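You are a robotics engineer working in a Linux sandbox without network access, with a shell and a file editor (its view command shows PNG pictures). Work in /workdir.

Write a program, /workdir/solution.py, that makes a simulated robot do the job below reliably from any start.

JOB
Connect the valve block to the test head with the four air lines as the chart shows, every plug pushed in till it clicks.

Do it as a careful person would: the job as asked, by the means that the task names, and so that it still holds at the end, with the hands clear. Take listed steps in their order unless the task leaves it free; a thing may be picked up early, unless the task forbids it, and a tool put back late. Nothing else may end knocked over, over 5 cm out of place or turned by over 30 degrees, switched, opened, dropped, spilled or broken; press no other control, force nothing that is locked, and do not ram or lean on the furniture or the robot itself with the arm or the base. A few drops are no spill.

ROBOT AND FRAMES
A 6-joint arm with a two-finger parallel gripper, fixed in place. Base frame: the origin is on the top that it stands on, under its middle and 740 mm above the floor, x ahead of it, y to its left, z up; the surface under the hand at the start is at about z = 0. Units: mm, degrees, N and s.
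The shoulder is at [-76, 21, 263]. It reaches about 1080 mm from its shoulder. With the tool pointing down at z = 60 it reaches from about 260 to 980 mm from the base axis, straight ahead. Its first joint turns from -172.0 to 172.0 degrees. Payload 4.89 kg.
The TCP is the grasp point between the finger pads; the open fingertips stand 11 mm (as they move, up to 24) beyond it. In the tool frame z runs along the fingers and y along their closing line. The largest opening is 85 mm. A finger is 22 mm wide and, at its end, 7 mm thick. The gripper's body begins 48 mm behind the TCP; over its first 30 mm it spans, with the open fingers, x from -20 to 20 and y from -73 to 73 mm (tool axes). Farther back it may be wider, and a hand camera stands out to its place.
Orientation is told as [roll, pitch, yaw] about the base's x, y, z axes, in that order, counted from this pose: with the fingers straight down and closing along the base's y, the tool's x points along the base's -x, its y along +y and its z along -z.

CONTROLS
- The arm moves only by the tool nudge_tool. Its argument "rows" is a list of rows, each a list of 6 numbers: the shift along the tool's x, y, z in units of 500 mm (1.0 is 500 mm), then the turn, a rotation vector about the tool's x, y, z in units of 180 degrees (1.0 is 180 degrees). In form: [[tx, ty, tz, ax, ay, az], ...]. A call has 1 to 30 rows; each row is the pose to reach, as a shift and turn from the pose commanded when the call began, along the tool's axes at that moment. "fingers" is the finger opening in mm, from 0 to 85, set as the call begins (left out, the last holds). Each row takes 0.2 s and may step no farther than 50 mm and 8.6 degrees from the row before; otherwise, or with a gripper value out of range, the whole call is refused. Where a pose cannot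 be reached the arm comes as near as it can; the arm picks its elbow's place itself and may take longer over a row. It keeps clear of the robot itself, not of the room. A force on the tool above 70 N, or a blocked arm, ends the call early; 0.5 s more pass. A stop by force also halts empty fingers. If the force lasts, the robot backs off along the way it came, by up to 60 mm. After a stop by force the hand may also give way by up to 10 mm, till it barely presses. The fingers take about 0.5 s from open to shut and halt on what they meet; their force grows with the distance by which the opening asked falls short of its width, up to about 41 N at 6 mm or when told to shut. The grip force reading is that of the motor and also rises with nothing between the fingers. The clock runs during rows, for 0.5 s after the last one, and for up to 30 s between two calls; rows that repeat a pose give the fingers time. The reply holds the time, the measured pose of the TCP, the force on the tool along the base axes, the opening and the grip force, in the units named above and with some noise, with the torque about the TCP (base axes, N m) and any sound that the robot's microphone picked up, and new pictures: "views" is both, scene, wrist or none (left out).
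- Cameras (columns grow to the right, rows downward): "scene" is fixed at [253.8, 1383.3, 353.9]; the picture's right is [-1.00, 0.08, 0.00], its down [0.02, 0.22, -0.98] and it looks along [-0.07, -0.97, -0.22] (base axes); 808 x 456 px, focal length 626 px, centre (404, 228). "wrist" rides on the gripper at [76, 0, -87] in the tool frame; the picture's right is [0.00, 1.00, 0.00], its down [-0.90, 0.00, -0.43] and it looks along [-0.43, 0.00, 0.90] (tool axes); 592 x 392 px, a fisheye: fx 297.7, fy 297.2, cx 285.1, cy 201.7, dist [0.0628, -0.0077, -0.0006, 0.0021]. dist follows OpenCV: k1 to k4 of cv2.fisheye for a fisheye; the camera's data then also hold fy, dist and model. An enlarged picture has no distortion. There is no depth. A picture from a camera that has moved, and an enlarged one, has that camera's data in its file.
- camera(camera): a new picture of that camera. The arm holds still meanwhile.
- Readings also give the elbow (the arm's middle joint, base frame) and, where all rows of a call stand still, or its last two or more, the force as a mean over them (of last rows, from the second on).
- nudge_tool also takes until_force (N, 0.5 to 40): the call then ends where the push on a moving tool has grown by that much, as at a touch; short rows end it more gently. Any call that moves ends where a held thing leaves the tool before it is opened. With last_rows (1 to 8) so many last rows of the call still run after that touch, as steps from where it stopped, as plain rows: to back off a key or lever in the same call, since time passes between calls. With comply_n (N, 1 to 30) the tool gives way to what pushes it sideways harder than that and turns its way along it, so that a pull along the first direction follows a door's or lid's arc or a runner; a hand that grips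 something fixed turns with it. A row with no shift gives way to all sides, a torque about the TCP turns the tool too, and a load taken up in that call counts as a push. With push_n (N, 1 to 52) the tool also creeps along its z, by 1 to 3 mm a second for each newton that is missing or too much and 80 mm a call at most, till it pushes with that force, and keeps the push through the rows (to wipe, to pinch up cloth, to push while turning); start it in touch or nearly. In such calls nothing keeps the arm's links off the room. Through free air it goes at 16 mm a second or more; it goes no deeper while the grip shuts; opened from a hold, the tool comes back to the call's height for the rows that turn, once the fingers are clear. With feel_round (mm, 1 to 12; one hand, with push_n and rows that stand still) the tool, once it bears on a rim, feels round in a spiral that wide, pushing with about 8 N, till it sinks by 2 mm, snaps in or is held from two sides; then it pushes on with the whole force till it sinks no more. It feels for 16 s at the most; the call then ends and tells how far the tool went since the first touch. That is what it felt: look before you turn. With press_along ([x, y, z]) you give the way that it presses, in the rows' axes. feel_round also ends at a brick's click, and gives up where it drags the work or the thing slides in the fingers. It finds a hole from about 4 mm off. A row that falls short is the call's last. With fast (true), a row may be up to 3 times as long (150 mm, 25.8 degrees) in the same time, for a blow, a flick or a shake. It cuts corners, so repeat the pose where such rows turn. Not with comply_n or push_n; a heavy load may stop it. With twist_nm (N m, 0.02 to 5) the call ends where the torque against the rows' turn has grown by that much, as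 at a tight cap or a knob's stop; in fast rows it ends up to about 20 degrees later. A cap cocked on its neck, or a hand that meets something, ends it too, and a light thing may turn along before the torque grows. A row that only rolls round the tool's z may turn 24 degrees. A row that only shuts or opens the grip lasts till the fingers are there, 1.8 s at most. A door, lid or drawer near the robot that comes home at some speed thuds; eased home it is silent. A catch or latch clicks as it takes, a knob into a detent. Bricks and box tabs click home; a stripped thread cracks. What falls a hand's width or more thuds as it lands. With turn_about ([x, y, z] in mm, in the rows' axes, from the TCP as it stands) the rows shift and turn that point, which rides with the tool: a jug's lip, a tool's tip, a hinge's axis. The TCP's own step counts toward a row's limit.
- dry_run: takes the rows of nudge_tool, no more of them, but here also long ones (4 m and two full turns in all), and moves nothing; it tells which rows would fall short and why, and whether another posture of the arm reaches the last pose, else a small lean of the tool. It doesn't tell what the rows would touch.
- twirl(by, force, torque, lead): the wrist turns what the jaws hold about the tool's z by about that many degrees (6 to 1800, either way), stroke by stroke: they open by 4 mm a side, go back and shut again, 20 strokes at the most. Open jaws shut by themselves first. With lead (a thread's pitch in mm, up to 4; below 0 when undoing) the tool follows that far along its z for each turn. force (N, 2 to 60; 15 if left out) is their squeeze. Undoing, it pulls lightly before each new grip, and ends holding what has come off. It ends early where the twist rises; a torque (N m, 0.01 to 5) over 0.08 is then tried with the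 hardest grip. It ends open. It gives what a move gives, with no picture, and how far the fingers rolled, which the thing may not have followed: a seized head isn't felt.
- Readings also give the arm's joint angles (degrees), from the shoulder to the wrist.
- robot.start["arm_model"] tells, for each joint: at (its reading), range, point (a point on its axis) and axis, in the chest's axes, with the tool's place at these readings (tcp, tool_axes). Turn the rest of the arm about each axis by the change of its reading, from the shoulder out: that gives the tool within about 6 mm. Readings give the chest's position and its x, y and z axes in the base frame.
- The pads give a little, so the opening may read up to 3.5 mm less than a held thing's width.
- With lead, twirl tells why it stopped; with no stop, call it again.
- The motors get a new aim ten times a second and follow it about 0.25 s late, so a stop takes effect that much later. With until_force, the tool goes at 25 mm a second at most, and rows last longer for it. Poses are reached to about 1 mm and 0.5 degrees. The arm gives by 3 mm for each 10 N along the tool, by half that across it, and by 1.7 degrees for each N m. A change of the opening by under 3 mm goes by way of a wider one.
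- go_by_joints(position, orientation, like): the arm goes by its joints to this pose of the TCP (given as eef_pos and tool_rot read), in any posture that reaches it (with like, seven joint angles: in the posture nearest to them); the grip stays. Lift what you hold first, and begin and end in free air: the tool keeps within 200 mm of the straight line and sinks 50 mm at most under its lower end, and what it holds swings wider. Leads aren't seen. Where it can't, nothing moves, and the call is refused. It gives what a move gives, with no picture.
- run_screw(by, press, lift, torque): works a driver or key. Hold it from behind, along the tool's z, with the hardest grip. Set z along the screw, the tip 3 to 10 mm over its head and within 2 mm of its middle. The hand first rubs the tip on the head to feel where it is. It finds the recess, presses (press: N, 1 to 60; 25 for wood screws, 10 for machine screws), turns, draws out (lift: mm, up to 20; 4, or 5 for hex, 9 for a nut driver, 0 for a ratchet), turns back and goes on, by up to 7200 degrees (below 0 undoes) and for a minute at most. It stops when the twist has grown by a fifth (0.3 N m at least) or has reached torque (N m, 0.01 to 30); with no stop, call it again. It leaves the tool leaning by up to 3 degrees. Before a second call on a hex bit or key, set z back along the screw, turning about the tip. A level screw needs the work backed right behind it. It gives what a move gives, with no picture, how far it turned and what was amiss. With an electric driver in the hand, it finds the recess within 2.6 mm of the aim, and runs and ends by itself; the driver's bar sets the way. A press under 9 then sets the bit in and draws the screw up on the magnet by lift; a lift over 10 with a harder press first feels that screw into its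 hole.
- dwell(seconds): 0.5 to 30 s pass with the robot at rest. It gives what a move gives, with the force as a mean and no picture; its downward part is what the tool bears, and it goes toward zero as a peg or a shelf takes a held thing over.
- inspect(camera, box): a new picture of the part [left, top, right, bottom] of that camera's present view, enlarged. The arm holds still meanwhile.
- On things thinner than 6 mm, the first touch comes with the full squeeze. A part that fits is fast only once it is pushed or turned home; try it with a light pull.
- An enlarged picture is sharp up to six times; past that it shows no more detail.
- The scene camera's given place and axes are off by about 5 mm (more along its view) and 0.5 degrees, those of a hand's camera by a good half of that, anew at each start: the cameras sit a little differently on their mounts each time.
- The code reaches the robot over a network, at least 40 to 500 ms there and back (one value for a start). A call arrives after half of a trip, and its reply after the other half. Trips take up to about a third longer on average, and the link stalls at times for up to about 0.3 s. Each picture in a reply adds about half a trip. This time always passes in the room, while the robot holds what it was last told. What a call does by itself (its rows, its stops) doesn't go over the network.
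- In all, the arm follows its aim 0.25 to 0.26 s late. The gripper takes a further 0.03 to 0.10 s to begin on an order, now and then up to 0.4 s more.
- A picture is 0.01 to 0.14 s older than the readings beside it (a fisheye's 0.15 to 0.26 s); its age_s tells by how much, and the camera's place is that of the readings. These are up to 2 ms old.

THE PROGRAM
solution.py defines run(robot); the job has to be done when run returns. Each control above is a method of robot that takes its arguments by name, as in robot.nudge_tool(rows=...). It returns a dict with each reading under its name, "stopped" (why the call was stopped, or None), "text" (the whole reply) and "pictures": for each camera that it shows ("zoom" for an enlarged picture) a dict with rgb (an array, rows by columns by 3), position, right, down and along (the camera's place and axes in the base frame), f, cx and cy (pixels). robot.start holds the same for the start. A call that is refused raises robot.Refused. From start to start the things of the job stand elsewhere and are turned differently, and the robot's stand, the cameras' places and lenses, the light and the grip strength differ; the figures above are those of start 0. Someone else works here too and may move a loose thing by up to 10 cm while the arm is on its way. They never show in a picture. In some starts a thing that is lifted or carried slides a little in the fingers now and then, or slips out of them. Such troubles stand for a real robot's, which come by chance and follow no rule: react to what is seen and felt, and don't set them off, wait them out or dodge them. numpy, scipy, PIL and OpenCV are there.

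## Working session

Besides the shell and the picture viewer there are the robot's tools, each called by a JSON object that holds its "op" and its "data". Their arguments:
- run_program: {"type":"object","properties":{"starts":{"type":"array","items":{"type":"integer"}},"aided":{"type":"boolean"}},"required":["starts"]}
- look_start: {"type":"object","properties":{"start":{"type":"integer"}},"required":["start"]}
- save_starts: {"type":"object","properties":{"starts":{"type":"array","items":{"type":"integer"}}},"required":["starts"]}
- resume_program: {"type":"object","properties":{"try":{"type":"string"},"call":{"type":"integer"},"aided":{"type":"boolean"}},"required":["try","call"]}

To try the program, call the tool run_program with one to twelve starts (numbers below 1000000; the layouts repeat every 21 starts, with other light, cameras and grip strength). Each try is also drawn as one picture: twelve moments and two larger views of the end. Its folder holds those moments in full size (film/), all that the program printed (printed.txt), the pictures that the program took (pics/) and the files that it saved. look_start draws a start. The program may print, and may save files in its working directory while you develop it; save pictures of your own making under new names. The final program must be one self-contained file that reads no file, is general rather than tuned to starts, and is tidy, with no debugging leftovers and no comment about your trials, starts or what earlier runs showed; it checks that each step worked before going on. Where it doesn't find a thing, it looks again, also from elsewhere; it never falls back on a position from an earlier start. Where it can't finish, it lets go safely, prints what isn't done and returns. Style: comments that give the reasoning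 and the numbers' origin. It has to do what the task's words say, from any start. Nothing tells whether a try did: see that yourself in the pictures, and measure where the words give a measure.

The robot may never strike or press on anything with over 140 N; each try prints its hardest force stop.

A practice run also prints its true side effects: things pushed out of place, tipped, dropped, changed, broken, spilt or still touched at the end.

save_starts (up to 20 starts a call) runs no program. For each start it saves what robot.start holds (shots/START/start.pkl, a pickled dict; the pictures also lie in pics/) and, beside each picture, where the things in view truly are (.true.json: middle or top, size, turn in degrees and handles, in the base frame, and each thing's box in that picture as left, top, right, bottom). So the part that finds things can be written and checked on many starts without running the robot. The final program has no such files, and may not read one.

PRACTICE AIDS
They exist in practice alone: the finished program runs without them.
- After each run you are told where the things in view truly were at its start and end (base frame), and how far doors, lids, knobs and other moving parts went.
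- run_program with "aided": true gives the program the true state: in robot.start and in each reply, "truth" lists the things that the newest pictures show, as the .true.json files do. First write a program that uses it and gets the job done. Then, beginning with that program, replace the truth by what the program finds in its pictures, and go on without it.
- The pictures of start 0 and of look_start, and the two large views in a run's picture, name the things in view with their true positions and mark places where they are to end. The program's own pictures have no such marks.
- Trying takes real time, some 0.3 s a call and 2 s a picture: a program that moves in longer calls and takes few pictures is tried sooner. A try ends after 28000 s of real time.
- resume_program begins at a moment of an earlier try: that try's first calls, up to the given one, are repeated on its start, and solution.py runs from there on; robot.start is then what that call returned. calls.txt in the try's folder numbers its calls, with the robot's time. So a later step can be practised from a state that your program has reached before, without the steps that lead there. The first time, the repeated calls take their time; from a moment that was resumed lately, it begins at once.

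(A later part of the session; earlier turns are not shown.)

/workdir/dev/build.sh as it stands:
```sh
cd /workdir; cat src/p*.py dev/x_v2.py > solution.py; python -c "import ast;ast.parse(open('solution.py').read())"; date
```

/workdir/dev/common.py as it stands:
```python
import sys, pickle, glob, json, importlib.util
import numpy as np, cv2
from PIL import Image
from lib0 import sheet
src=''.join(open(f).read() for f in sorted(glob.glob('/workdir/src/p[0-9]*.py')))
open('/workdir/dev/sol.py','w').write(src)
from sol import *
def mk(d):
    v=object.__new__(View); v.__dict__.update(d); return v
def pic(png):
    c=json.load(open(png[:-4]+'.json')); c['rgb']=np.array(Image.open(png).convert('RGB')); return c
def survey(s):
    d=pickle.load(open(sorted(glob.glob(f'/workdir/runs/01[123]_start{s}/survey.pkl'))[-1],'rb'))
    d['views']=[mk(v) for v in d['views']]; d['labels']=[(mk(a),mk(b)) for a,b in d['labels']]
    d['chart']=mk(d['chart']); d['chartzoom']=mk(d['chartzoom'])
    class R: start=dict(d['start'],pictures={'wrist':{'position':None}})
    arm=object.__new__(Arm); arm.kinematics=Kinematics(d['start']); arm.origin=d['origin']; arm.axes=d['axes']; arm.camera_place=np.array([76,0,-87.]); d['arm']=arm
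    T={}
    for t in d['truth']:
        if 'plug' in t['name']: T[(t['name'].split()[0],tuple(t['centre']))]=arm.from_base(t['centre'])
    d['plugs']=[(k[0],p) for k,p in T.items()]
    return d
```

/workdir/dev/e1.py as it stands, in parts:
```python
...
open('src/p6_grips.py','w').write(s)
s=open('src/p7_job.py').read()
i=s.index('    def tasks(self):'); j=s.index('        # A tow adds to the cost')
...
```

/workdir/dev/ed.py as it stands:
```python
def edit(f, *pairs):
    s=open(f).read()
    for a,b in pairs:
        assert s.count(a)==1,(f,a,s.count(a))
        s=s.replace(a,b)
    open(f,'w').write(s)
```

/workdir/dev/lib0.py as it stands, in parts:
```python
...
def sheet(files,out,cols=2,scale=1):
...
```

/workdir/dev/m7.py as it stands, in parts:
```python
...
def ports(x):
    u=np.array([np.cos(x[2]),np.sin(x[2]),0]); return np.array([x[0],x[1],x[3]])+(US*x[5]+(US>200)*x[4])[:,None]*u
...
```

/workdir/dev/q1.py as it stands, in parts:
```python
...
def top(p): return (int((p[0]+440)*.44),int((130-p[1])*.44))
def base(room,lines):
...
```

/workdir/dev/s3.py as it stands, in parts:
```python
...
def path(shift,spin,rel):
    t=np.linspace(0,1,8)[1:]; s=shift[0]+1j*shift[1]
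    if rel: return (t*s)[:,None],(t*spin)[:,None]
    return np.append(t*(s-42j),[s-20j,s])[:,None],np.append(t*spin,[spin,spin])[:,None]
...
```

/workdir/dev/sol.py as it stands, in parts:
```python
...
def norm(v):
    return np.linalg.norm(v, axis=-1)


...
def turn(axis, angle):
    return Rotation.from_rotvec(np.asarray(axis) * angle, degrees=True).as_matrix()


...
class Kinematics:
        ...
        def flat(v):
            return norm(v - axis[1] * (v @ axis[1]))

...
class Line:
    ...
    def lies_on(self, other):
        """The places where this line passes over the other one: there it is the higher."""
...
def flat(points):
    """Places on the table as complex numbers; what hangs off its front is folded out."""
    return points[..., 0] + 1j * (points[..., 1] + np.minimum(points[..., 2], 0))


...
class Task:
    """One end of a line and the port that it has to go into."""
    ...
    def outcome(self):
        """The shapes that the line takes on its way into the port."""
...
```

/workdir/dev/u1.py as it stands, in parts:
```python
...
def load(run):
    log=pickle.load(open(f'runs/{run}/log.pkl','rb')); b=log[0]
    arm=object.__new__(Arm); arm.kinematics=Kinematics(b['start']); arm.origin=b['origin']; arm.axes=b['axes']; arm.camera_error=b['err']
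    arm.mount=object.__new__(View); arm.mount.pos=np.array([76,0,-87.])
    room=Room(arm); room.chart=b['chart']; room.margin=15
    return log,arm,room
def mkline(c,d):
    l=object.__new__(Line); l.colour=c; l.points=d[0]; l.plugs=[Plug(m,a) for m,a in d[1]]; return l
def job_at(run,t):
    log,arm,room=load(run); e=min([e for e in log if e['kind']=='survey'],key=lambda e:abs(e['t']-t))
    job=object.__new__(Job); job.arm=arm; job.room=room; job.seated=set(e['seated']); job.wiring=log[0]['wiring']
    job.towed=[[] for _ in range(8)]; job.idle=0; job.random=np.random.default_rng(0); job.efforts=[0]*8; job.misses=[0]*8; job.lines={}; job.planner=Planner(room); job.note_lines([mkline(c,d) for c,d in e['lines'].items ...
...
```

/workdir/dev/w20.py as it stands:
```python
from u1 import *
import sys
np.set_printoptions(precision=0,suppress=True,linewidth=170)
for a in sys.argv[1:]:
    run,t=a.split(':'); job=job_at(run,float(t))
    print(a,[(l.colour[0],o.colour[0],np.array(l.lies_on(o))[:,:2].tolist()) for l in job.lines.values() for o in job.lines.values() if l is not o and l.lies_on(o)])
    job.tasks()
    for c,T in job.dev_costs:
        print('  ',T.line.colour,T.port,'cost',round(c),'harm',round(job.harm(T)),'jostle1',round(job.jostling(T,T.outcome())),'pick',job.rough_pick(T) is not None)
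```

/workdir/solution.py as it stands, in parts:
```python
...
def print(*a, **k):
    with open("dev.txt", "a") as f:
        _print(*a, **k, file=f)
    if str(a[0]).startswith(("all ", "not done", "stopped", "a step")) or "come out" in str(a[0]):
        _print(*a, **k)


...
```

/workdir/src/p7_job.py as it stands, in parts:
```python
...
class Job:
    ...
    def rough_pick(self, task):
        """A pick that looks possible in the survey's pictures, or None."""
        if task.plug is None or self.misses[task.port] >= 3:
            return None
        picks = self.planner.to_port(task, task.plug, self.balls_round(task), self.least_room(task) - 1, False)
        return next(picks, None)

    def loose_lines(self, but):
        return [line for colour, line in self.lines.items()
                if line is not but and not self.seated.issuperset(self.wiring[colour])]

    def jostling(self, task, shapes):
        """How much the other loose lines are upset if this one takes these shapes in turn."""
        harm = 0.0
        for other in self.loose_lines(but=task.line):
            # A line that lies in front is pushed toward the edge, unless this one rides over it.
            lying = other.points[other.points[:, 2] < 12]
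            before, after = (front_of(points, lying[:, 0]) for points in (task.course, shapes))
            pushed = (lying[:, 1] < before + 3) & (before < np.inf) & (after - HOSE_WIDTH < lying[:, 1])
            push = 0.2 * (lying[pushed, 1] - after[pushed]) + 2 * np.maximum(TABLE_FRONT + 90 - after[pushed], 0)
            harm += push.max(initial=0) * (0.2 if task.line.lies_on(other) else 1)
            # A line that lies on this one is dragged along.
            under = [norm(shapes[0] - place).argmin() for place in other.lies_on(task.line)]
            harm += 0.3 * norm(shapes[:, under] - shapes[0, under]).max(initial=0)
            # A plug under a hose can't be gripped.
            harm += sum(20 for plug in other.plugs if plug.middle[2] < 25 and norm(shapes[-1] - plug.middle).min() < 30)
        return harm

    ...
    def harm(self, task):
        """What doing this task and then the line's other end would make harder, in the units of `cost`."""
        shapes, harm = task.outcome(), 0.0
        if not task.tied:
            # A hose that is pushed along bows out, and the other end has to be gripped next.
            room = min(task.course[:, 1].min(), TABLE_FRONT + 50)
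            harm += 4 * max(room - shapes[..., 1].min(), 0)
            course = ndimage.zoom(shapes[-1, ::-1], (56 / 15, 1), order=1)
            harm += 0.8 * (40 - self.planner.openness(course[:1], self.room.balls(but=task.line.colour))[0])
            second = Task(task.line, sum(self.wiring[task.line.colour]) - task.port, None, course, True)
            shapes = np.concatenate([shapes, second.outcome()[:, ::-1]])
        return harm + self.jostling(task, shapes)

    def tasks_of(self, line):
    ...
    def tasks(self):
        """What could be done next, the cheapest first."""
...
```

View /workdir/dev/a.png

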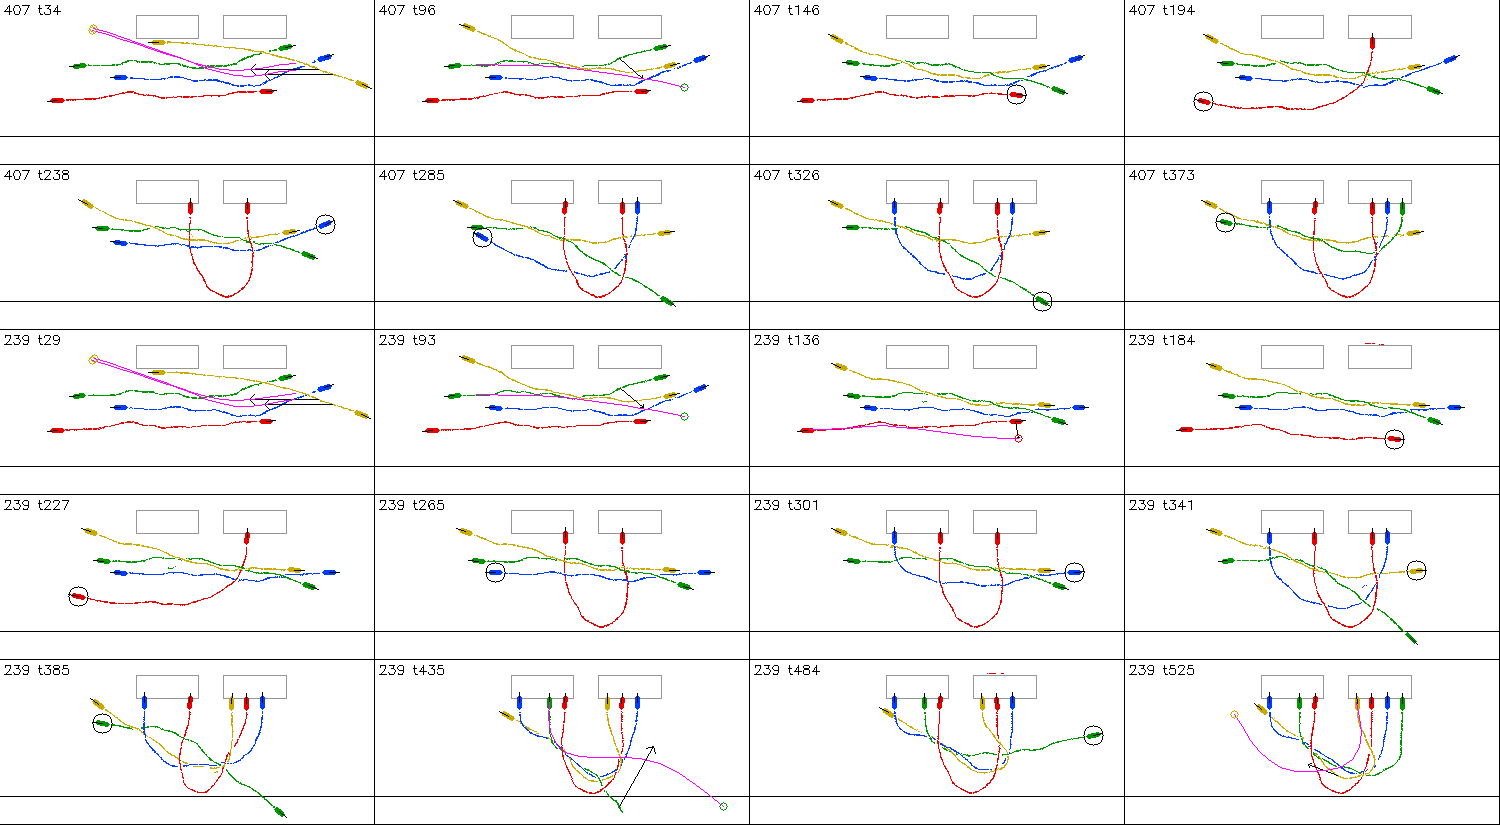

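```bash
cd /workdir; cat > dev/w22.py <<'EOF'
# crossing displacement (predicted) against what happened to the upper line
from u1 import *
from multiprocessing import Pool
def one(f):
    run=f.split('/')[1]; log=pickle.load(open(f,'rb')); out=[]
    if not log or log[0]['kind']!='bench': return out
    W=log[0]['wiring']; S=[i for i,e in enumerate(log) if e['kind']=='survey']
    for a,b in zip(S,S[1:]):
        cs=[e for e in log[a:b] if e['kind']=='connect' and e.get('result')]
        if not cs or any(e['kind']=='tow' for e in log[a:b]): continue
        c=cs[0]; L0={k:mkline(k,d) for k,d in log[a]['lines'].items()}; L1={k:mkline(k,d) for k,d in log[b]['lines'].items()}
        me=L0[c['colour']]; tied=bool(set(W[me.colour])&log[a]['seated'])
        for k,o in L0.items():
            n=len(set(W[k])&log[a]['seated'])
            if o is me or n==2 or not o.lies_on(me): continue
            sh=Task(me,c['port'],None,c['course'],tied).outcome()
            un=[norm(sh[0]-p).argmin() for p in o.lies_on(me)]
            disp=norm(sh[:,un]-sh[0,un]).max(); fwd=(sh[0,un,1]-sh[:,un,1]).max(); 
            fy=lambda l: np.percentile(flat(l.points).imag,1)
            y1=fy(L1[k]) if k in L1 else -999
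            out.append((round(fy(o)-y1),int(run.split('start')[1])%21,me.colour[0]+str(c['port']),int(tied),k[0],n,[int(u) for u in un],len(me.lies_on(o)),round(disp),round(fwd),round(sh[:,un,1].min()),round(y1)))
    return out
F=[f for f in sorted(glob.glob('runs/04[0-9]*/log.pkl')+glob.glob('runs/05[0127]*/log.pkl'))]
with Pool(2) as p: R=sum(p.map(one,F),[])
pickle.dump(R,open('dev/cross.pkl','wb'))
R.sort(key=lambda r:-r[0])
print('push L task tied other n idx meon disp fwd y y1')
for r in R[:42]: print(*r)
for lo,hi in ((0,20),(20,50),(50,80),(80,110),(110,140),(140,400)):
    g=[r[0] for r in R if lo<=r[8]<hi]; print('disp',lo,hi,len(g),np.round(np.percentile(g,[50,75,90,100])) if g else '')
for lo,hi in ((-99,10),(10,30),(30,50),(50,70),(70,400)):
    g=[r[0] for r in R if lo<=r[9]<hi]; print('fwd',lo,hi,len(g),np.round(np.percentile(g,[50,75,90,100])) if g else '')
for lo,hi in ((0,3),(3,5),(5,7),(7,10),(10,15)):
    g=[r[0] for r in R if lo<=min(r[6])<hi]; print('idx',lo,hi,len(g),np.round(np.percentile(g,[50,75,90,100])) if g else '')
EOF
OMP_NUM_THREADS=1 python dev/w22.py | cut -c1-130
```

```text
push L task tied other n idx meon disp fwd y y1
204 10 y4 1 r 0 [2] 1 179 1 -168 -393
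198 10 y4 1 r 0 [2] 1 179 1 -167 -391
197 12 b0 0 r 1 [6, 12] 2 142 81 -199 -367
195 10 y4 1 r 0 [2] 1 179 1 -167 -391
175 12 b0 0 r 1 [6, 12] 2 145 79 -197 -344
168 12 b0 0 r 1 [5, 12] 1 137 66 -194 -333
142 8 b6 1 g 0 [2] 1 76 20 -140 -284
135 8 b6 0 g 0 [3] 0 85 57 -168 -278
119 8 b6 0 g 0 [3] 0 85 56 -168 -259
114 8 b6 0 y 0 [4] 0 89 69 -195 -288
109 1 g2 0 r 1 [1, 10] 0 216 84 -193 -294
98 8 b6 0 g 0 [3] 0 86 58 -168 -252
90 8 g2 1 y 0 [3] 2 110 89 -173 -195
80 18 r3 1 y 0 [2] 1 193 76 -133 -219
73 2 b6 1 y 0 [3] 1 48 35 -175 -211
63 0 r3 1 g 0 [5] 1 172 137 -247 -189
62 0 r3 1 g 0 [5] 1 169 137 -246 -188
58 0 r3 1 g 0 [5] 1 168 135 -245 -186
55 19 r3 0 y 1 [4] 0 60 24 -209 -208
54 2 y4 1 b 0 [2, 2] 2 117 29 -136 -186
52 12 b6 1 y 0 [2] 1 65 14 -136 -177
50 9 g7 0 b 0 [8] 2 206 40 -134 -140
49 9 g2 1 b 0 [11] 2 20 7 -128 -201
47 9 b0 0 g 1 [2, 8] 2 85 35 -193 -207
41 9 b0 0 g 1 [5, 6, 10] 3 63 51 -203 -200
41 9 g2 1 b 0 [9] 2 39 23 -191 -206
37 9 g2 1 b 0 [4] 2 58 30 -179 -177
36 9 b0 1 g 1 [5, 5, 6, 10] 2 60 54 -222 -192
35 9 g2 1 b 0 [8, 11, 11] 2 49 32 -217 -205
35 9 g2 1 b 0 [11] 2 15 4 -128 -203
35 9 g2 1 b 0 [11, 11] 4 14 4 -126 -202
34 9 g7 0 b 0 [4] 2 188 42 -152 -166
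32 4 r3 1 b 0 [2] 1 188 3 -148 -222
32 9 b0 0 g 0 [8] 3 48 41 -93 -86
32 9 b0 1 g 1 [5, 6, 8, 10] 1 57 50 -221 -189
31 12 b0 0 y 0 [10] 1 115 22 -156 -165
31 9 g7 0 b 0 [4, 3] 2 186 43 -152 -170
31 12 b0 0 y 0 [10] 1 119 24 -149 -162
30 9 b0 0 g 0 [14] 5 16 0 -10 -80
30 12 b0 0 y 0 [10, 12] 1 119 23 -155 -165
29 4 r3 1 b 0 [2] 1 182 5 -154 -221
25 8 g2 0 y 1 [1] 1 133 15 -93 -219
disp 0 20 34 [ 0.  2.  6. 35.]
disp 20 50 39 [ 1.  8. 33. 73.]
disp 50 80 29 [  1.  24.  43. 142.]
disp 80 110 32 [  0.  22.  93. 135.]
disp 110 140 14 [ 20.  31.  79. 168.]
disp 140 400 21 [ 50. 109. 197. 204.]
fwd -99 10 65 [  0.   4.  31. 204.]
fwd 10 30 50 [  2.   9.  32. 142.]
fwd 30 50 22 [ 9. 34. 46. 73.]
fwd 50 70 19 [  8.  70. 122. 168.]
fwd 70 400 13 [ 62.  90. 162. 197.]
idx 0 3 19 [ 32.  94. 196. 204.]
idx 3 5 54 [  1.  10.  68. 135.]
idx 5 7 21 [ 13.  58. 168. 197.]
idx 7 10 41 [ 1.  4. 23. 50.]
idx 10 15 34 [ 0.  8. 31. 49.]
```

```bash
cd /workdir; python - <<'EOF'
import sys; sys.path.insert(0,'dev')
from ed import edit
edit('src/p7_job.py',
('''    def jostling(self, task, shapes):
        """How much the other loose lines are upset if this one takes these shapes in turn."""
''','''    def jostling(self, task, shapes, lifted=False):
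        """How much the other loose lines are upset if this one takes these shapes in turn;
        `lifted` if its ends rise to the ports."""
'''),
('''            # A line that lies on this one is dragged along.
            under = [norm(shapes[0] - place).argmin() for place in other.lies_on(task.line)]
            harm += 0.3 * norm(shapes[:, under] - shapes[0, under]).max(initial=0)
''','''            # A line that lies on this one is dragged along, and slides down a lifted hose toward the edge.
            under = [norm(shapes[0] - place).argmin() for place in other.lies_on(task.line)]
            drag = norm(shapes[:, under] - shapes[0, under]).max(initial=0)
            harm += 0.3 * drag + 2 * lifted * np.clip(drag - 40, 0, 50)
'''),
('''        return harm + self.jostling(task, shapes)
''','''        return harm + self.jostling(task, shapes, lifted=True)
'''))
EOF
sh dev/build.sh; cat > dev/w23.py <<'EOF'
# first task with and without the 'lifted' term, over logged states
from u1 import *
from multiprocessing import Pool
_j=Job.jostling
def one(a):
    run,t=a; job=job_at(run,t); L=job.loose_lines(None)
    if not any(a is not b and a.lies_on(b) for a in L for b in L): return None
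    out=[]
    for on in (False,True):
        Job.jostling=lambda self,task,shapes,lifted=False:_j(self,task,shapes,lifted and on)
        T=job.tasks(); c={t.port:round(c) for c,t in job.dev_costs}
        out.append([(t.line.colour[0]+str(t.port),c[t.port],job.rough_pick(t) is not None) for t in T[:3]])
    return (run,round(t)),out
A=[]
for f in sorted(glob.glob('runs/04[47]*/log.pkl')+glob.glob('runs/05[027]*/log.pkl')):
    run=f.split('/')[1]; log=pickle.load(open(f,'rb'))
    A+=[(run,e['t']) for e in log if e['kind']=='survey' and len(e['seated'])<6]
with Pool(2) as p: R=dict(r for r in p.map(one,A,4) if r)
pickle.dump(R,open('dev/order.pkl','wb')); print(len(A),len(R))
EOF
(OMP_NUM_THREADS=1 python dev/w23.py > dev/w23.txt 2>&1 &); sleep 560; cat dev/w23.txt
```

```text
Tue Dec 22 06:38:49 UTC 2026
```

```bash
cd /workdir; for i in $(seq 56); do [ -s dev/w23.txt ] && break; sleep 10; done; cat dev/w23.txt; cat > dev/w24.py <<'EOF'
from u1 import *
from q1 import base,top
R=pickle.load(open('dev/order.pkl','rb')); ims=[]; seen={}
for (run,t),(a,b) in sorted(R.items(),key=lambda r:(int(r[0][0].split('start')[1])%21,r[0][1])):
    if a[0][0]==b[0][0]: continue
    s=int(run.split('start')[1]); key=(s%21,a[0][0],b[0][0]); seen[key]=seen.get(key,0)+1
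    if seen[key]>1: continue
    job=job_at(run,t); im=base(job.room,job.lines)
    f=lambda x:f"{x[0]}{'' if x[2] else '(tow)'} {x[1]}"
    cv2.putText(im,f"{s} L{s%21} t{t} {f(a[0])} -> {f(b[0])}, {f(b[1])}",(3,14),0,.45,(0,0,0)); ims.append(im)
    L=job.loose_lines(None)
    for l in L:
        for o in L:
            if l is not o:
                for p in l.lies_on(o): cv2.circle(im,top(p),5,dict(red=(230,0,0),yellow=(200,170,0),green=(0,150,0),blue=(0,60,255))[l.colour],1)
print(seen); sheet(ims[:24],'dev/a.png',3)
EOF
OMP_NUM_THREADS=1 python dev/w24.py
```

```text
526 470
{(0, 'r5', 'b6'): 1, (1, 'y4', 'g7'): 1, (2, 'b0', 'b6'): 1, (3, 'b6', 'r5'): 1, (8, 'b0', 'b6'): 1, (8, 'b6', 'y1'): 1, (9, 'y4', 'r5'): 1, (9, 'b6', 'b0'): 1, (10, 'y1', 'r3'): 3, (12, 'b0', 'r3'): 2, (12, 'b0', 'b6'): 1, (12, 'y4', 'g7'): 1, (16, 'b6', 'r3'): 1, (17, 'y1', 'r3'): 1, (19, 'y4', 'g2'): 1, (19, 'b6', 'g7'): 1}
```

View /workdir/dev/a.png

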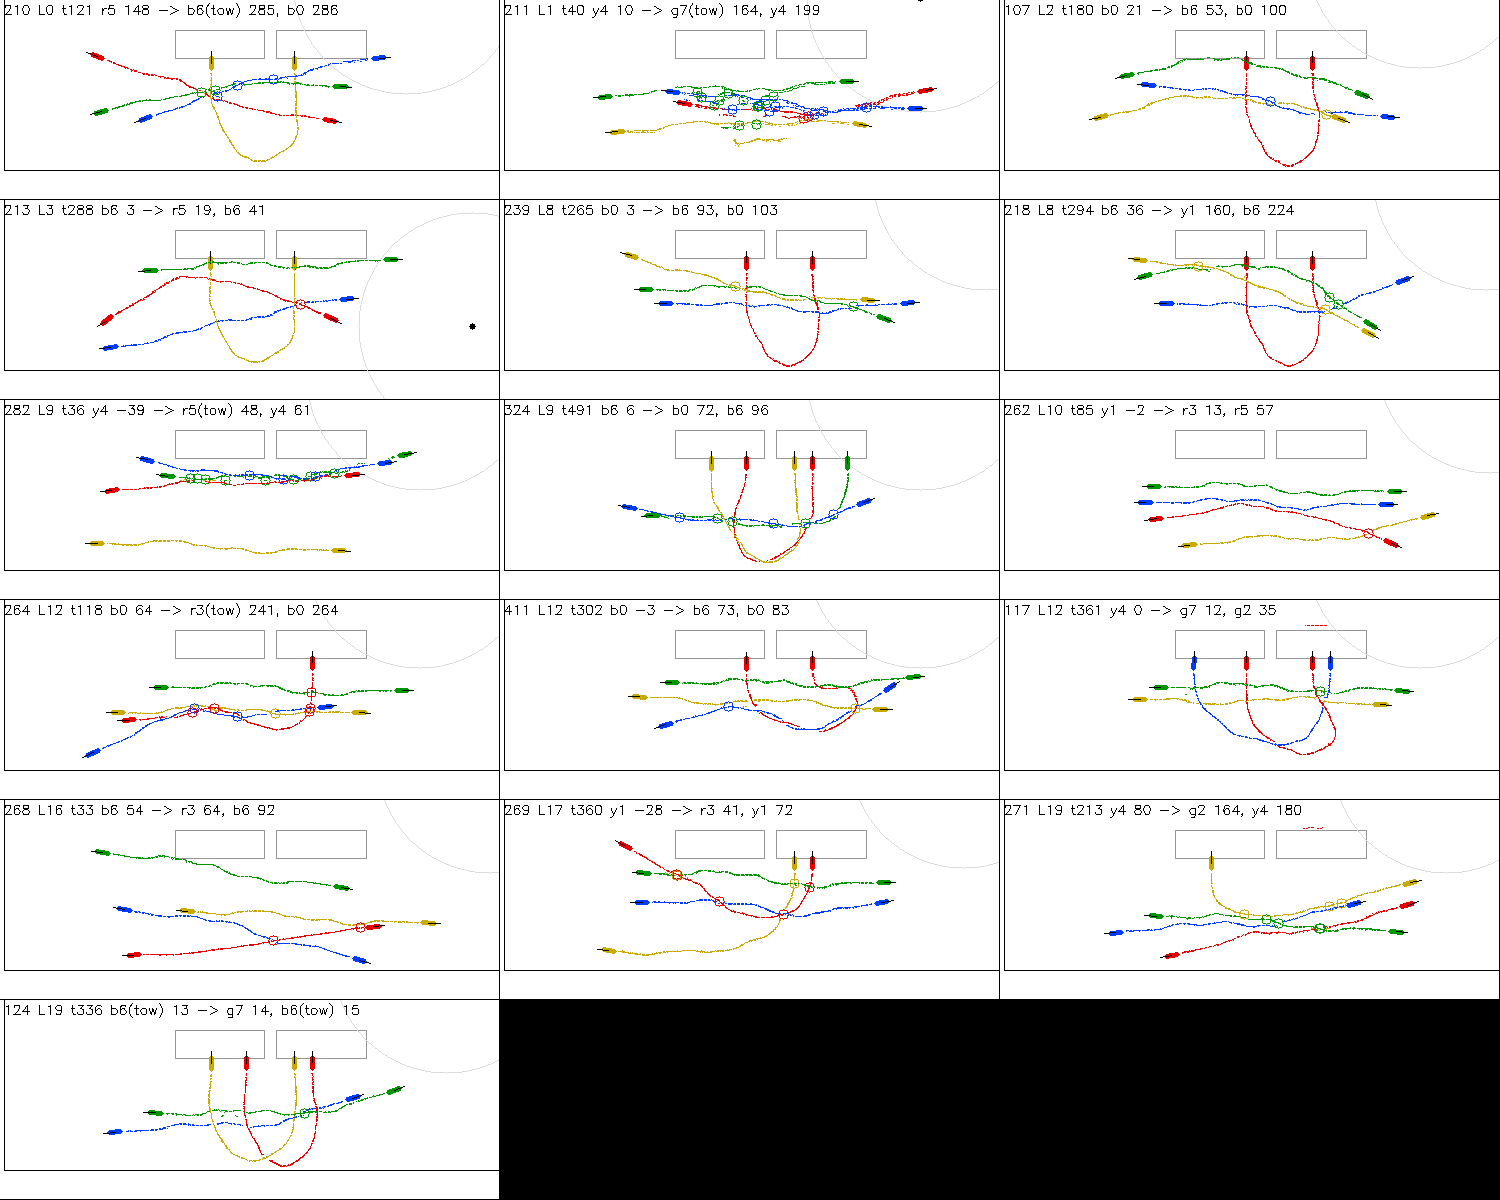

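```bash
cd /workdir; python - <<'EOF'
import sys; sys.path.insert(0,'dev')
from ed import edit
edit('src/p7_job.py',
('''            under = [norm(shapes[0] - place).argmin() for place in other.lies_on(task.line)]
''','''            gaps = [norm(shapes[0] - place) for place in other.lies_on(task.line)]
            under = [gap.argmin() for gap in gaps if gap.min() < 30]  # farther off, colours have blended
'''))
EOF
sh dev/build.sh; OMP_NUM_THREADS=1 python dev/w20.py 049_start282:36 050_start282:36 | cut -c1-100 | grep -E "yellow|red"
```

```text
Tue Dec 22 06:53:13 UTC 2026
   red 3 cost 860 harm 878 jostle1 334 pick True
   red 5 cost 41 harm 696 jostle1 64 pick False
   yellow 1 cost 111 harm 217 jostle1 0 pick True
   yellow 4 cost -78 harm 28 jostle1 0 pick True
   red 3 cost 853 harm 870 jostle1 292 pick True
   red 5 cost 48 harm 693 jostle1 71 pick False
   yellow 1 cost 115 harm 222 jostle1 0 pick True
   yellow 4 cost -75 harm 32 jostle1 0 pick True
```

{"op": "run_program", "data": {"starts": [409,430,451,474,495,428,449,450,420,421,436,439]}}

```text
start 409: the program ran to its end; ended at 497 s after 280 calls; force stops 0; side effects: none; picture: runs/058_start409/film.png
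truly, at the start (base frame, mm): blue air line middle [389.0, -511.0, 4.0]; blue air plug middle [387.0, -787.0, 7.0], turned -4.0 degrees; blue air plug middle [392.0, -234.0, 7.0], turned -2.0 degrees; yellow air line middle [462.0, -411.0, 4.0]; yellow air plug middle [485.0, -686.0, 7.0], turned 3.0 degrees; yellow air plug middle [417.0, -140.0, 7.0], turned 13.0 degrees; green air line middle [356.0, -492.0, 4.0]; green air plug middle [351.0, -768.0, 7.0], turned -10.0 degrees; green air plug middle [362.0, -215.0, 7.0], turned -5.0 degrees; red air line middle [459.0, -464.0, 5.0]; red air plug middle [421.0, -734.0, 7.0], turned 179.0 degrees; red air plug middle [564.0, -213.0, -8.0], turned 40.0 degrees
truly, at the end (base frame, mm): blue air line middle [419.0, -514.0, 19.0]; blue air plug middle [295.0, -675.0, 40.0], turned -101.0 degrees; blue air plug middle [296.0, -365.0, 40.0], turned 89.0 degrees; yellow air line middle [426.0, -506.0, 23.0]; yellow air plug middle [296.0, -635.0, 40.0], turned 162.0 degrees; yellow air plug middle [295.0, -445.0, 40.0], turned -88.0 degrees; green air line middle [426.0, -462.0, 20.0]; green air plug middle [295.0, -595.0, 40.0], turned 87.0 degrees; green air plug middle [295.0, -325.0, 40.0], turned 83.0 degrees; red air line middle [436.0, -470.0, 21.0]; red air plug middle [296.0, -555.0, 40.0], turned -123.0 degrees; red air plug middle [296.0, -405.0, 40.0], turned -87.0 degrees
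all four lines are connected as the chart shows

start 430: the program ran to its end; ended at 459 s after 253 calls; force stops 0; side effects: none; picture: runs/058_start430/film.png
truly, at the start (base frame, mm): blue air line middle [390.0, -511.0, 4.0]; blue air plug middle [387.0, -787.0, 7.0], turned -4.0 degrees; blue air plug middle [393.0, -234.0, 7.0], turned -2.0 degrees; yellow air line middle [463.0, -412.0, 4.0]; yellow air plug middle [485.0, -687.0, 7.0], turned 3.0 degrees; yellow air plug middle [418.0, -141.0, 7.0], turned 13.0 degrees; green air line middle [357.0, -492.0, 4.0]; green air plug middle [352.0, -768.0, 7.0], turned -10.0 degrees; green air plug middle [363.0, -216.0, 7.0], turned -5.0 degrees; red air line middle [459.0, -465.0, 5.0]; red air plug middle [422.0, -734.0, 7.0], turned 179.0 degrees; red air plug middle [565.0, -214.0, -8.0], turned 39.0 degrees
truly, at the end (base frame, mm): blue air line middle [419.0, -513.0, 19.0]; blue air plug middle [296.0, -675.0, 40.0], turned 151.0 degrees; blue air plug middle [296.0, -365.0, 40.0], turned 93.0 degrees; yellow air line middle [426.0, -507.0, 23.0]; yellow air plug middle [296.0, -635.0, 40.0], turned 111.0 degrees; yellow air plug middle [296.0, -445.0, 40.0], turned -132.0 degrees; green air line middle [427.0, -462.0, 20.0]; green air plug middle [297.0, -595.0, 40.0], turned 88.0 degrees; green air plug middle [296.0, -325.0, 40.0], turned 89.0 degrees; red air line middle [436.0, -470.0, 21.0]; red air plug middle [296.0, -555.0, 40.0], turned 97.0 degrees; red air plug middle [296.0, -405.0, 40.0], turned -87.0 degrees
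all four lines are connected as the chart shows

start 451: the program ran to its end; ended at 439 s after 248 calls; force stops 0; side effects: none; picture: runs/058_start451/film.png
truly, at the start (base frame, mm): blue air line middle [389.0, -511.0, 4.0]; blue air plug middle [387.0, -787.0, 7.0], turned -4.0 degrees; blue air plug middle [392.0, -234.0, 7.0], turned -2.0 degrees; yellow air line middle [462.0, -411.0, 4.0]; yellow air plug middle [485.0, -686.0, 7.0], turned 3.0 degrees; yellow air plug middle [417.0, -140.0, 7.0], turned 13.0 degrees; green air line middle [356.0, -492.0, 4.0]; green air plug middle [351.0, -768.0, 7.0], turned -10.0 degrees; green air plug middle [362.0, -215.0, 7.0], turned -5.0 degrees; red air line middle [459.0, -464.0, 5.0]; red air plug middle [421.0, -734.0, 7.0], turned 179.0 degrees; red air plug middle [564.0, -213.0, -8.0], turned 40.0 degrees
truly, at the end (base frame, mm): blue air line middle [419.0, -513.0, 19.0]; blue air plug middle [296.0, -674.0, 40.0], turned 99.0 degrees; blue air plug middle [295.0, -365.0, 40.0], turned 87.0 degrees; yellow air line middle [426.0, -507.0, 23.0]; yellow air plug middle [296.0, -635.0, 40.0], turned 95.0 degrees; yellow air plug middle [295.0, -445.0, 40.0], turned 91.0 degrees; green air line middle [426.0, -463.0, 20.0]; green air plug middle [295.0, -595.0, 40.0], turned 87.0 degrees; green air plug middle [295.0, -325.0, 40.0], turned -93.0 degrees; red air line middle [435.0, -469.0, 21.0]; red air plug middle [295.0, -555.0, 40.0], turned -106.0 degrees; red air plug middle [295.0, -405.0, 40.0], turned -88.0 degrees
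all four lines are connected as the chart shows

start 474: the program ran to its end; ended at 698 s after 322 calls; force stops 0; side effects: none; picture: runs/058_start474/film.png
truly, at the start (base frame, mm): blue air line middle [533.0, 379.0, 7.0]; blue air plug middle [794.0, 454.0, 7.0], turned 115.0 degrees; blue air plug middle [261.0, 342.0, 7.0], turned -84.0 degrees; yellow air line middle [502.0, 342.0, 5.0]; yellow air plug middle [776.0, 361.0, 7.0], turned -93.0 degrees; yellow air plug middle [246.0, 257.0, 7.0], turned 133.0 degrees; green air line middle [375.0, 307.0, 4.0]; green air plug middle [652.0, 304.0, 7.0], turned 80.0 degrees; green air plug middle [99.0, 311.0, 7.0], turned 87.0 degrees; red air line middle [436.0, 382.0, 7.0]; red air plug middle [711.0, 374.0, 7.0], turned -93.0 degrees; red air plug middle [162.0, 416.0, 7.0], turned 81.0 degrees
truly, at the end (base frame, mm): blue air line middle [399.0, 358.0, 30.0]; blue air plug middle [575.0, 246.0, 40.0], turned 61.0 degrees; blue air plug middle [265.0, 246.0, 40.0], turned 9.0 degrees; yellow air line middle [421.0, 381.0, 21.0]; yellow air plug middle [535.0, 246.0, 40.0], turned -2.0 degrees; yellow air plug middle [345.0, 246.0, 40.0], turned 2.0 degrees; green air line middle [368.0, 375.0, 21.0]; green air plug middle [495.0, 246.0, 40.0], turned 179.0 degrees; green air plug middle [225.0, 247.0, 40.0], turned -1.0 degrees; red air line middle [337.0, 374.0, 26.0]; red air plug middle [455.0, 246.0, 40.0], turned -178.0 degrees; red air plug middle [305.0, 246.0, 40.0], turned 1.0 degrees
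all four lines are connected as the chart shows

start 495: the program ran to its end; ended at 1113 s after 531 calls; force stops 0; side effects: none; picture: runs/058_start495/film.png
truly, at the start (base frame, mm): blue air line middle [533.0, 379.0, 7.0]; blue air plug middle [795.0, 454.0, 7.0], turned 115.0 degrees; blue air plug middle [261.0, 342.0, 7.0], turned -84.0 degrees; yellow air line middle [502.0, 342.0, 5.0]; yellow air plug middle [776.0, 361.0, 7.0], turned -93.0 degrees; yellow air plug middle [246.0, 257.0, 7.0], turned 133.0 degrees; green air line middle [376.0, 307.0, 4.0]; green air plug middle [652.0, 304.0, 7.0], turned 80.0 degrees; green air plug middle [99.0, 311.0, 7.0], turned 87.0 degrees; red air line middle [436.0, 382.0, 7.0]; red air plug middle [711.0, 374.0, 7.0], turned -93.0 degrees; red air plug middle [162.0, 416.0, 7.0], turned 81.0 degrees
truly, at the end (base frame, mm): blue air line middle [392.0, 338.0, 26.0]; blue air plug middle [575.0, 246.0, 40.0], turned 14.0 degrees; blue air plug middle [265.0, 246.0, 40.0], turned 1.0 degrees; yellow air line middle [400.0, 301.0, 23.0]; yellow air plug middle [535.0, 246.0, 40.0], turned 162.0 degrees; yellow air plug middle [345.0, 247.0, 41.0], turned 48.0 degrees; green air line middle [369.0, 361.0, 26.0]; green air plug middle [495.0, 246.0, 40.0], turned -180.0 degrees; green air plug middle [225.0, 246.0, 40.0], turned 179.0 degrees; red air line middle [321.0, 356.0, 20.0]; red air plug middle [455.0, 246.0, 40.0], turned -175.0 degrees; red air plug middle [305.0, 246.0, 40.0], turned 29.0 degrees
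all four lines are connected as the chart shows

start 428: the program ran to its end; ended at 656 s after 350 calls; force stops 0; side effects: none; picture: runs/058_start428/film.png
truly, at the start (base frame, mm): blue air line middle [515.0, 290.0, 4.0]; blue air plug middle [790.0, 290.0, 7.0], turned 87.0 degrees; blue air plug middle [250.0, 237.0, 7.0], turned 108.0 degrees; yellow air line middle [417.0, 233.0, 8.0]; yellow air plug middle [691.0, 195.0, 7.0], turned 89.0 degrees; yellow air plug middle [152.0, 308.0, 7.0], turned -112.0 degrees; green air line middle [623.0, 249.0, 4.0]; green air plug middle [899.0, 258.0, 7.0], turned 89.0 degrees; green air plug middle [351.0, 210.0, 7.0], turned 101.0 degrees; red air line middle [679.0, 337.0, 4.0]; red air plug middle [955.0, 350.0, 7.0], turned 89.0 degrees; red air plug middle [403.0, 325.0, 7.0], turned -86.0 degrees
truly, at the end (base frame, mm): blue air line middle [565.0, 320.0, 18.0]; blue air plug middle [725.0, 196.0, 40.0], turned -164.0 degrees; blue air plug middle [415.0, 197.0, 39.0], turned 168.0 degrees; yellow air line middle [597.0, 336.0, 21.0]; yellow air plug middle [685.0, 197.0, 40.0], turned 179.0 degrees; yellow air plug middle [495.0, 196.0, 40.0], turned 4.0 degrees; green air line middle [507.0, 328.0, 22.0]; green air plug middle [645.0, 196.0, 40.0], turned -97.0 degrees; green air plug middle [375.0, 196.0, 40.0], turned 178.0 degrees; red air line middle [561.0, 325.0, 26.0]; red air plug middle [605.0, 196.0, 40.0], turned -33.0 degrees; red air plug middle [455.0, 196.0, 40.0], turned 2.0 degrees
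all four lines are connected as the chart shows

start 449: the program ran to its end; ended at 668 s after 317 calls; force stops 0; side effects: none; picture: runs/058_start449/film.png
truly, at the start (base frame, mm): blue air line middle [515.0, 290.0, 4.0]; blue air plug middle [790.0, 290.0, 7.0], turned 87.0 degrees; blue air plug middle [250.0, 237.0, 7.0], turned 108.0 degrees; yellow air line middle [417.0, 233.0, 8.0]; yellow air plug middle [691.0, 195.0, 7.0], turned 89.0 degrees; yellow air plug middle [152.0, 308.0, 7.0], turned -112.0 degrees; green air line middle [623.0, 249.0, 4.0]; green air plug middle [899.0, 258.0, 7.0], turned 89.0 degrees; green air plug middle [351.0, 210.0, 7.0], turned 101.0 degrees; red air line middle [679.0, 337.0, 4.0]; red air plug middle [955.0, 350.0, 7.0], turned 89.0 degrees; red air plug middle [403.0, 325.0, 7.0], turned -86.0 degrees
truly, at the end (base frame, mm): blue air line middle [563.0, 320.0, 18.0]; blue air plug middle [725.0, 196.0, 40.0], turned -161.0 degrees; blue air plug middle [415.0, 196.0, 40.0], turned 173.0 degrees; yellow air line middle [598.0, 335.0, 20.0]; yellow air plug middle [685.0, 196.0, 40.0], turned 1.0 degrees; yellow air plug middle [495.0, 197.0, 40.0], turned 1.0 degrees; green air line middle [506.0, 328.0, 23.0]; green air plug middle [645.0, 196.0, 40.0], turned -94.0 degrees; green air plug middle [375.0, 196.0, 40.0], turned -173.0 degrees; red air line middle [562.0, 326.0, 26.0]; red air plug middle [605.0, 196.0, 40.0], turned -8.0 degrees; red air plug middle [455.0, 197.0, 40.0], turned 2.0 degrees
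all four lines are connected as the chart shows

start 450: the program ran to its end; ended at 748 s after 348 calls; force stops 0; side effects: none; picture: runs/058_start450/film.png
truly, at the start (base frame, mm): blue air line middle [411.0, 219.0, 10.0]; blue air plug middle [683.0, 191.0, 7.0], turned 75.0 degrees; blue air plug middle [138.0, 197.0, 8.0], turned -110.0 degrees; yellow air line middle [520.0, 389.0, 4.0]; yellow air plug middle [796.0, 382.0, 7.0], turned -84.0 degrees; yellow air plug middle [244.0, 397.0, 7.0], turned 87.0 degrees; green air line middle [364.0, 221.0, 8.0]; green air plug middle [638.0, 228.0, 8.0], turned -170.0 degrees; green air plug middle [94.0, 179.0, 7.0], turned 97.0 degrees; red air line middle [488.0, 243.0, 4.0]; red air plug middle [764.0, 261.0, 7.0], turned 92.0 degrees; red air plug middle [212.0, 225.0, 7.0], turned -68.0 degrees
truly, at the end (base frame, mm): blue air line middle [418.0, 319.0, 19.0]; blue air plug middle [575.0, 196.0, 40.0], turned -180.0 degrees; blue air plug middle [265.0, 197.0, 39.0], turned 18.0 degrees; yellow air line middle [420.0, 332.0, 23.0]; yellow air plug middle [535.0, 196.0, 40.0], turned -28.0 degrees; yellow air plug middle [345.0, 196.0, 40.0], turned 4.0 degrees; green air line middle [384.0, 320.0, 22.0]; green air plug middle [495.0, 196.0, 40.0], turned 180.0 degrees; green air plug middle [225.0, 196.0, 40.0], turned 180.0 degrees; red air line middle [403.0, 333.0, 26.0]; red air plug middle [456.0, 197.0, 40.0], turned 175.0 degrees; red air plug middle [305.0, 196.0, 40.0], turned -180.0 degrees
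all four lines are connected as the chart shows

start 420: the program ran to its end; ended at 592 s after 339 calls; force stops 0; side effects: none; picture: runs/058_start420/film.png
truly, at the start (base frame, mm): blue air line middle [126.0, 400.0, 5.0]; blue air plug middle [255.0, 645.0, 7.0], turned -26.0 degrees; blue air plug middle [-25.0, 169.0, 7.0], turned 141.0 degrees; yellow air line middle [90.0, 532.0, 4.0]; yellow air plug middle [292.0, 720.0, 7.0], turned -39.0 degrees; yellow air plug middle [-113.0, 344.0, 7.0], turned 131.0 degrees; green air line middle [178.0, 479.0, 9.0]; green air plug middle [337.0, 705.0, 8.0], turned -33.0 degrees; green air plug middle [-9.0, 277.0, 7.0], turned 134.0 degrees; red air line middle [186.0, 495.0, 5.0]; red air plug middle [432.0, 621.0, 7.0], turned 114.0 degrees; red air plug middle [-47.0, 347.0, 7.0], turned -53.0 degrees; air line chart middle [590.0, 486.0, 133.0], turned -108.0 degrees
truly, at the end (base frame, mm): blue air line middle [70.0, 452.0, 21.0]; blue air plug middle [268.0, 475.0, 40.0], turned -128.0 degrees; blue air plug middle [49.0, 255.0, 40.0], turned -133.0 degrees; yellow air line middle [56.0, 448.0, 23.0]; yellow air plug middle [240.0, 446.0, 40.0], turned 30.0 degrees; yellow air plug middle [105.0, 311.0, 40.0], turned 49.0 degrees; green air line middle [38.0, 427.0, 23.0]; green air plug middle [211.0, 418.0, 40.0], turned -137.0 degrees; green air plug middle [21.0, 227.0, 40.0], turned -136.0 degrees; red air line middle [33.0, 436.0, 20.0]; red air plug middle [184.0, 390.0, 40.0], turned 44.0 degrees; red air plug middle [77.0, 283.0, 40.0], turned 46.0 degrees
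all four lines are connected as the chart shows

start 421: the program ran to its end; ended at 598 s after 375 calls; force stops 0; side effects: none; picture: runs/058_start421/film.png
truly, at the start (base frame, mm): blue air line middle [349.0, 241.0, 5.0]; blue air plug middle [624.0, 216.0, 7.0], turned 83.0 degrees; blue air plug middle [73.0, 251.0, 7.0], turned -93.0 degrees; yellow air line middle [473.0, 289.0, 4.0]; yellow air plug middle [749.0, 308.0, 7.0], turned -38.0 degrees; yellow air plug middle [196.0, 288.0, 7.0], turned -84.0 degrees; green air line middle [501.0, 209.0, 4.0]; green air plug middle [777.0, 228.0, 7.0], turned 91.0 degrees; green air plug middle [225.0, 192.0, 7.0], turned 90.0 degrees; red air line middle [322.0, 250.0, 4.0]; red air plug middle [597.0, 242.0, 7.0], turned -89.0 degrees; red air plug middle [50.0, 210.0, 7.0], turned -75.0 degrees
truly, at the end (base frame, mm): blue air line middle [410.0, 269.0, 21.0]; blue air plug middle [575.0, 146.0, 40.0], turned -156.0 degrees; blue air plug middle [265.0, 146.0, 40.0], turned -1.0 degrees; yellow air line middle [418.0, 281.0, 22.0]; yellow air plug middle [535.0, 146.0, 40.0], turned -14.0 degrees; yellow air plug middle [345.0, 146.0, 40.0], turned -1.0 degrees; green air line middle [376.0, 274.0, 21.0]; green air plug middle [495.0, 147.0, 40.0], turned 8.0 degrees; green air plug middle [225.0, 146.0, 40.0], turned -11.0 degrees; red air line middle [368.0, 286.0, 24.0]; red air plug middle [455.0, 146.0, 40.0], turned -159.0 degrees; red air plug middle [305.0, 146.0, 40.0], turned 0.0 degrees
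all four lines are connected as the chart shows

start 436: the program ran to its end; ended at 515 s after 278 calls; force stops 0; side effects: none; picture: runs/058_start436/film.png
truly, at the start (base frame, mm): blue air line middle [451.0, -563.0, 4.0]; blue air plug middle [402.0, -834.0, 7.0], turned -19.0 degrees; blue air plug middle [518.0, -295.0, 7.0], turned -21.0 degrees; yellow air line middle [421.0, -414.0, 4.0]; yellow air plug middle [407.0, -691.0, 7.0], turned -6.0 degrees; yellow air plug middle [434.0, -138.0, 7.0], turned -7.0 degrees; green air line middle [312.0, -610.0, 4.0]; green air plug middle [273.0, -883.0, 7.0], turned -17.0 degrees; green air plug middle [352.0, -336.0, 7.0], turned -11.0 degrees; red air line middle [480.0, -537.0, 8.0]; red air plug middle [507.0, -813.0, 7.0], turned 3.0 degrees; red air plug middle [441.0, -263.0, 7.0], turned -175.0 degrees
truly, at the end (base frame, mm): blue air line middle [417.0, -502.0, 21.0]; blue air plug middle [296.0, -674.0, 40.0], turned 99.0 degrees; blue air plug middle [295.0, -365.0, 40.0], turned -64.0 degrees; yellow air line middle [432.0, -517.0, 27.0]; yellow air plug middle [295.0, -635.0, 40.0], turned 138.0 degrees; yellow air plug middle [295.0, -445.0, 40.0], turned -89.0 degrees; green air line middle [423.0, -475.0, 21.0]; green air plug middle [296.0, -595.0, 40.0], turned -12.0 degrees; green air plug middle [295.0, -325.0, 40.0], turned 91.0 degrees; red air line middle [431.0, -489.0, 26.0]; red air plug middle [295.0, -555.0, 40.0], turned -90.0 degrees; red air plug middle [295.0, -405.0, 40.0], turned -90.0 degrees
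all four lines are connected as the chart shows

start 439: the program ran to its end; ended at 558 s after 292 calls; force stops 0; side effects: none; picture: runs/058_start439/film.png
truly, at the start (base frame, mm): blue air line middle [430.0, -480.0, 4.0]; blue air plug middle [456.0, -755.0, 7.0], turned 1.0 degrees; blue air plug middle [377.0, -211.0, 7.0], turned 16.0 degrees; yellow air line middle [332.0, -383.0, 31.0]; yellow air plug middle [209.0, -580.0, 129.0], turned -64.0 degrees; yellow air plug middle [356.0, -122.0, 7.0], turned -178.0 degrees; green air line middle [364.0, -469.0, 7.0]; green air plug middle [409.0, -742.0, 7.0], turned 8.0 degrees; green air plug middle [326.0, -195.0, 7.0], turned -175.0 degrees; red air line middle [453.0, -356.0, 4.0]; red air plug middle [508.0, -626.0, 7.0], turned 10.0 degrees; red air plug middle [392.0, -87.0, 7.0], turned 0.0 degrees; air line chart middle [93.0, -817.0, 133.0], turned 117.0 degrees
truly, at the end (base frame, mm): blue air line middle [418.0, -410.0, 19.0]; blue air plug middle [296.0, -575.0, 40.0], turned -123.0 degrees; blue air plug middle [296.0, -265.0, 40.0], turned 96.0 degrees; yellow air line middle [427.0, -410.0, 25.0]; yellow air plug middle [296.0, -535.0, 40.0], turned -89.0 degrees; yellow air plug middle [296.0, -344.0, 40.0], turned -88.0 degrees; green air line middle [423.0, -370.0, 19.0]; green air plug middle [296.0, -495.0, 40.0], turned -135.0 degrees; green air plug middle [296.0, -225.0, 40.0], turned 85.0 degrees; red air line middle [437.0, -383.0, 22.0]; red air plug middle [296.0, -455.0, 40.0], turned -141.0 degrees; red air plug middle [296.0, -305.0, 40.0], turned -90.0 degrees
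all four lines are connected as the chart shows
```

```bash
cd /workdir; cp -r src bak/src_v10; OMP_NUM_THREADS=1 python dev/show.py 058_start495 058_start474; grep -c " tow " runs/058_*/dev.txt | tr '\n' ' '; grep -h "leant\|come out\|given up" runs/05[78]_*/dev.txt | head
```

```text
runs/058_start409/dev.txt:2 runs/058_start420/dev.txt:3 runs/058_start421/dev.txt:3 runs/058_start428/dev.txt:5 runs/058_start430/dev.txt:1 runs/058_start436/dev.txt:2 runs/058_start439/dev.txt:2 runs/058_start449/dev.txt:4 runs/058_start450/dev.txt:6 runs/058_start451/dev.txt:1 runs/058_start474/dev.txt:4 runs/058_start495/dev.txt:13 
```

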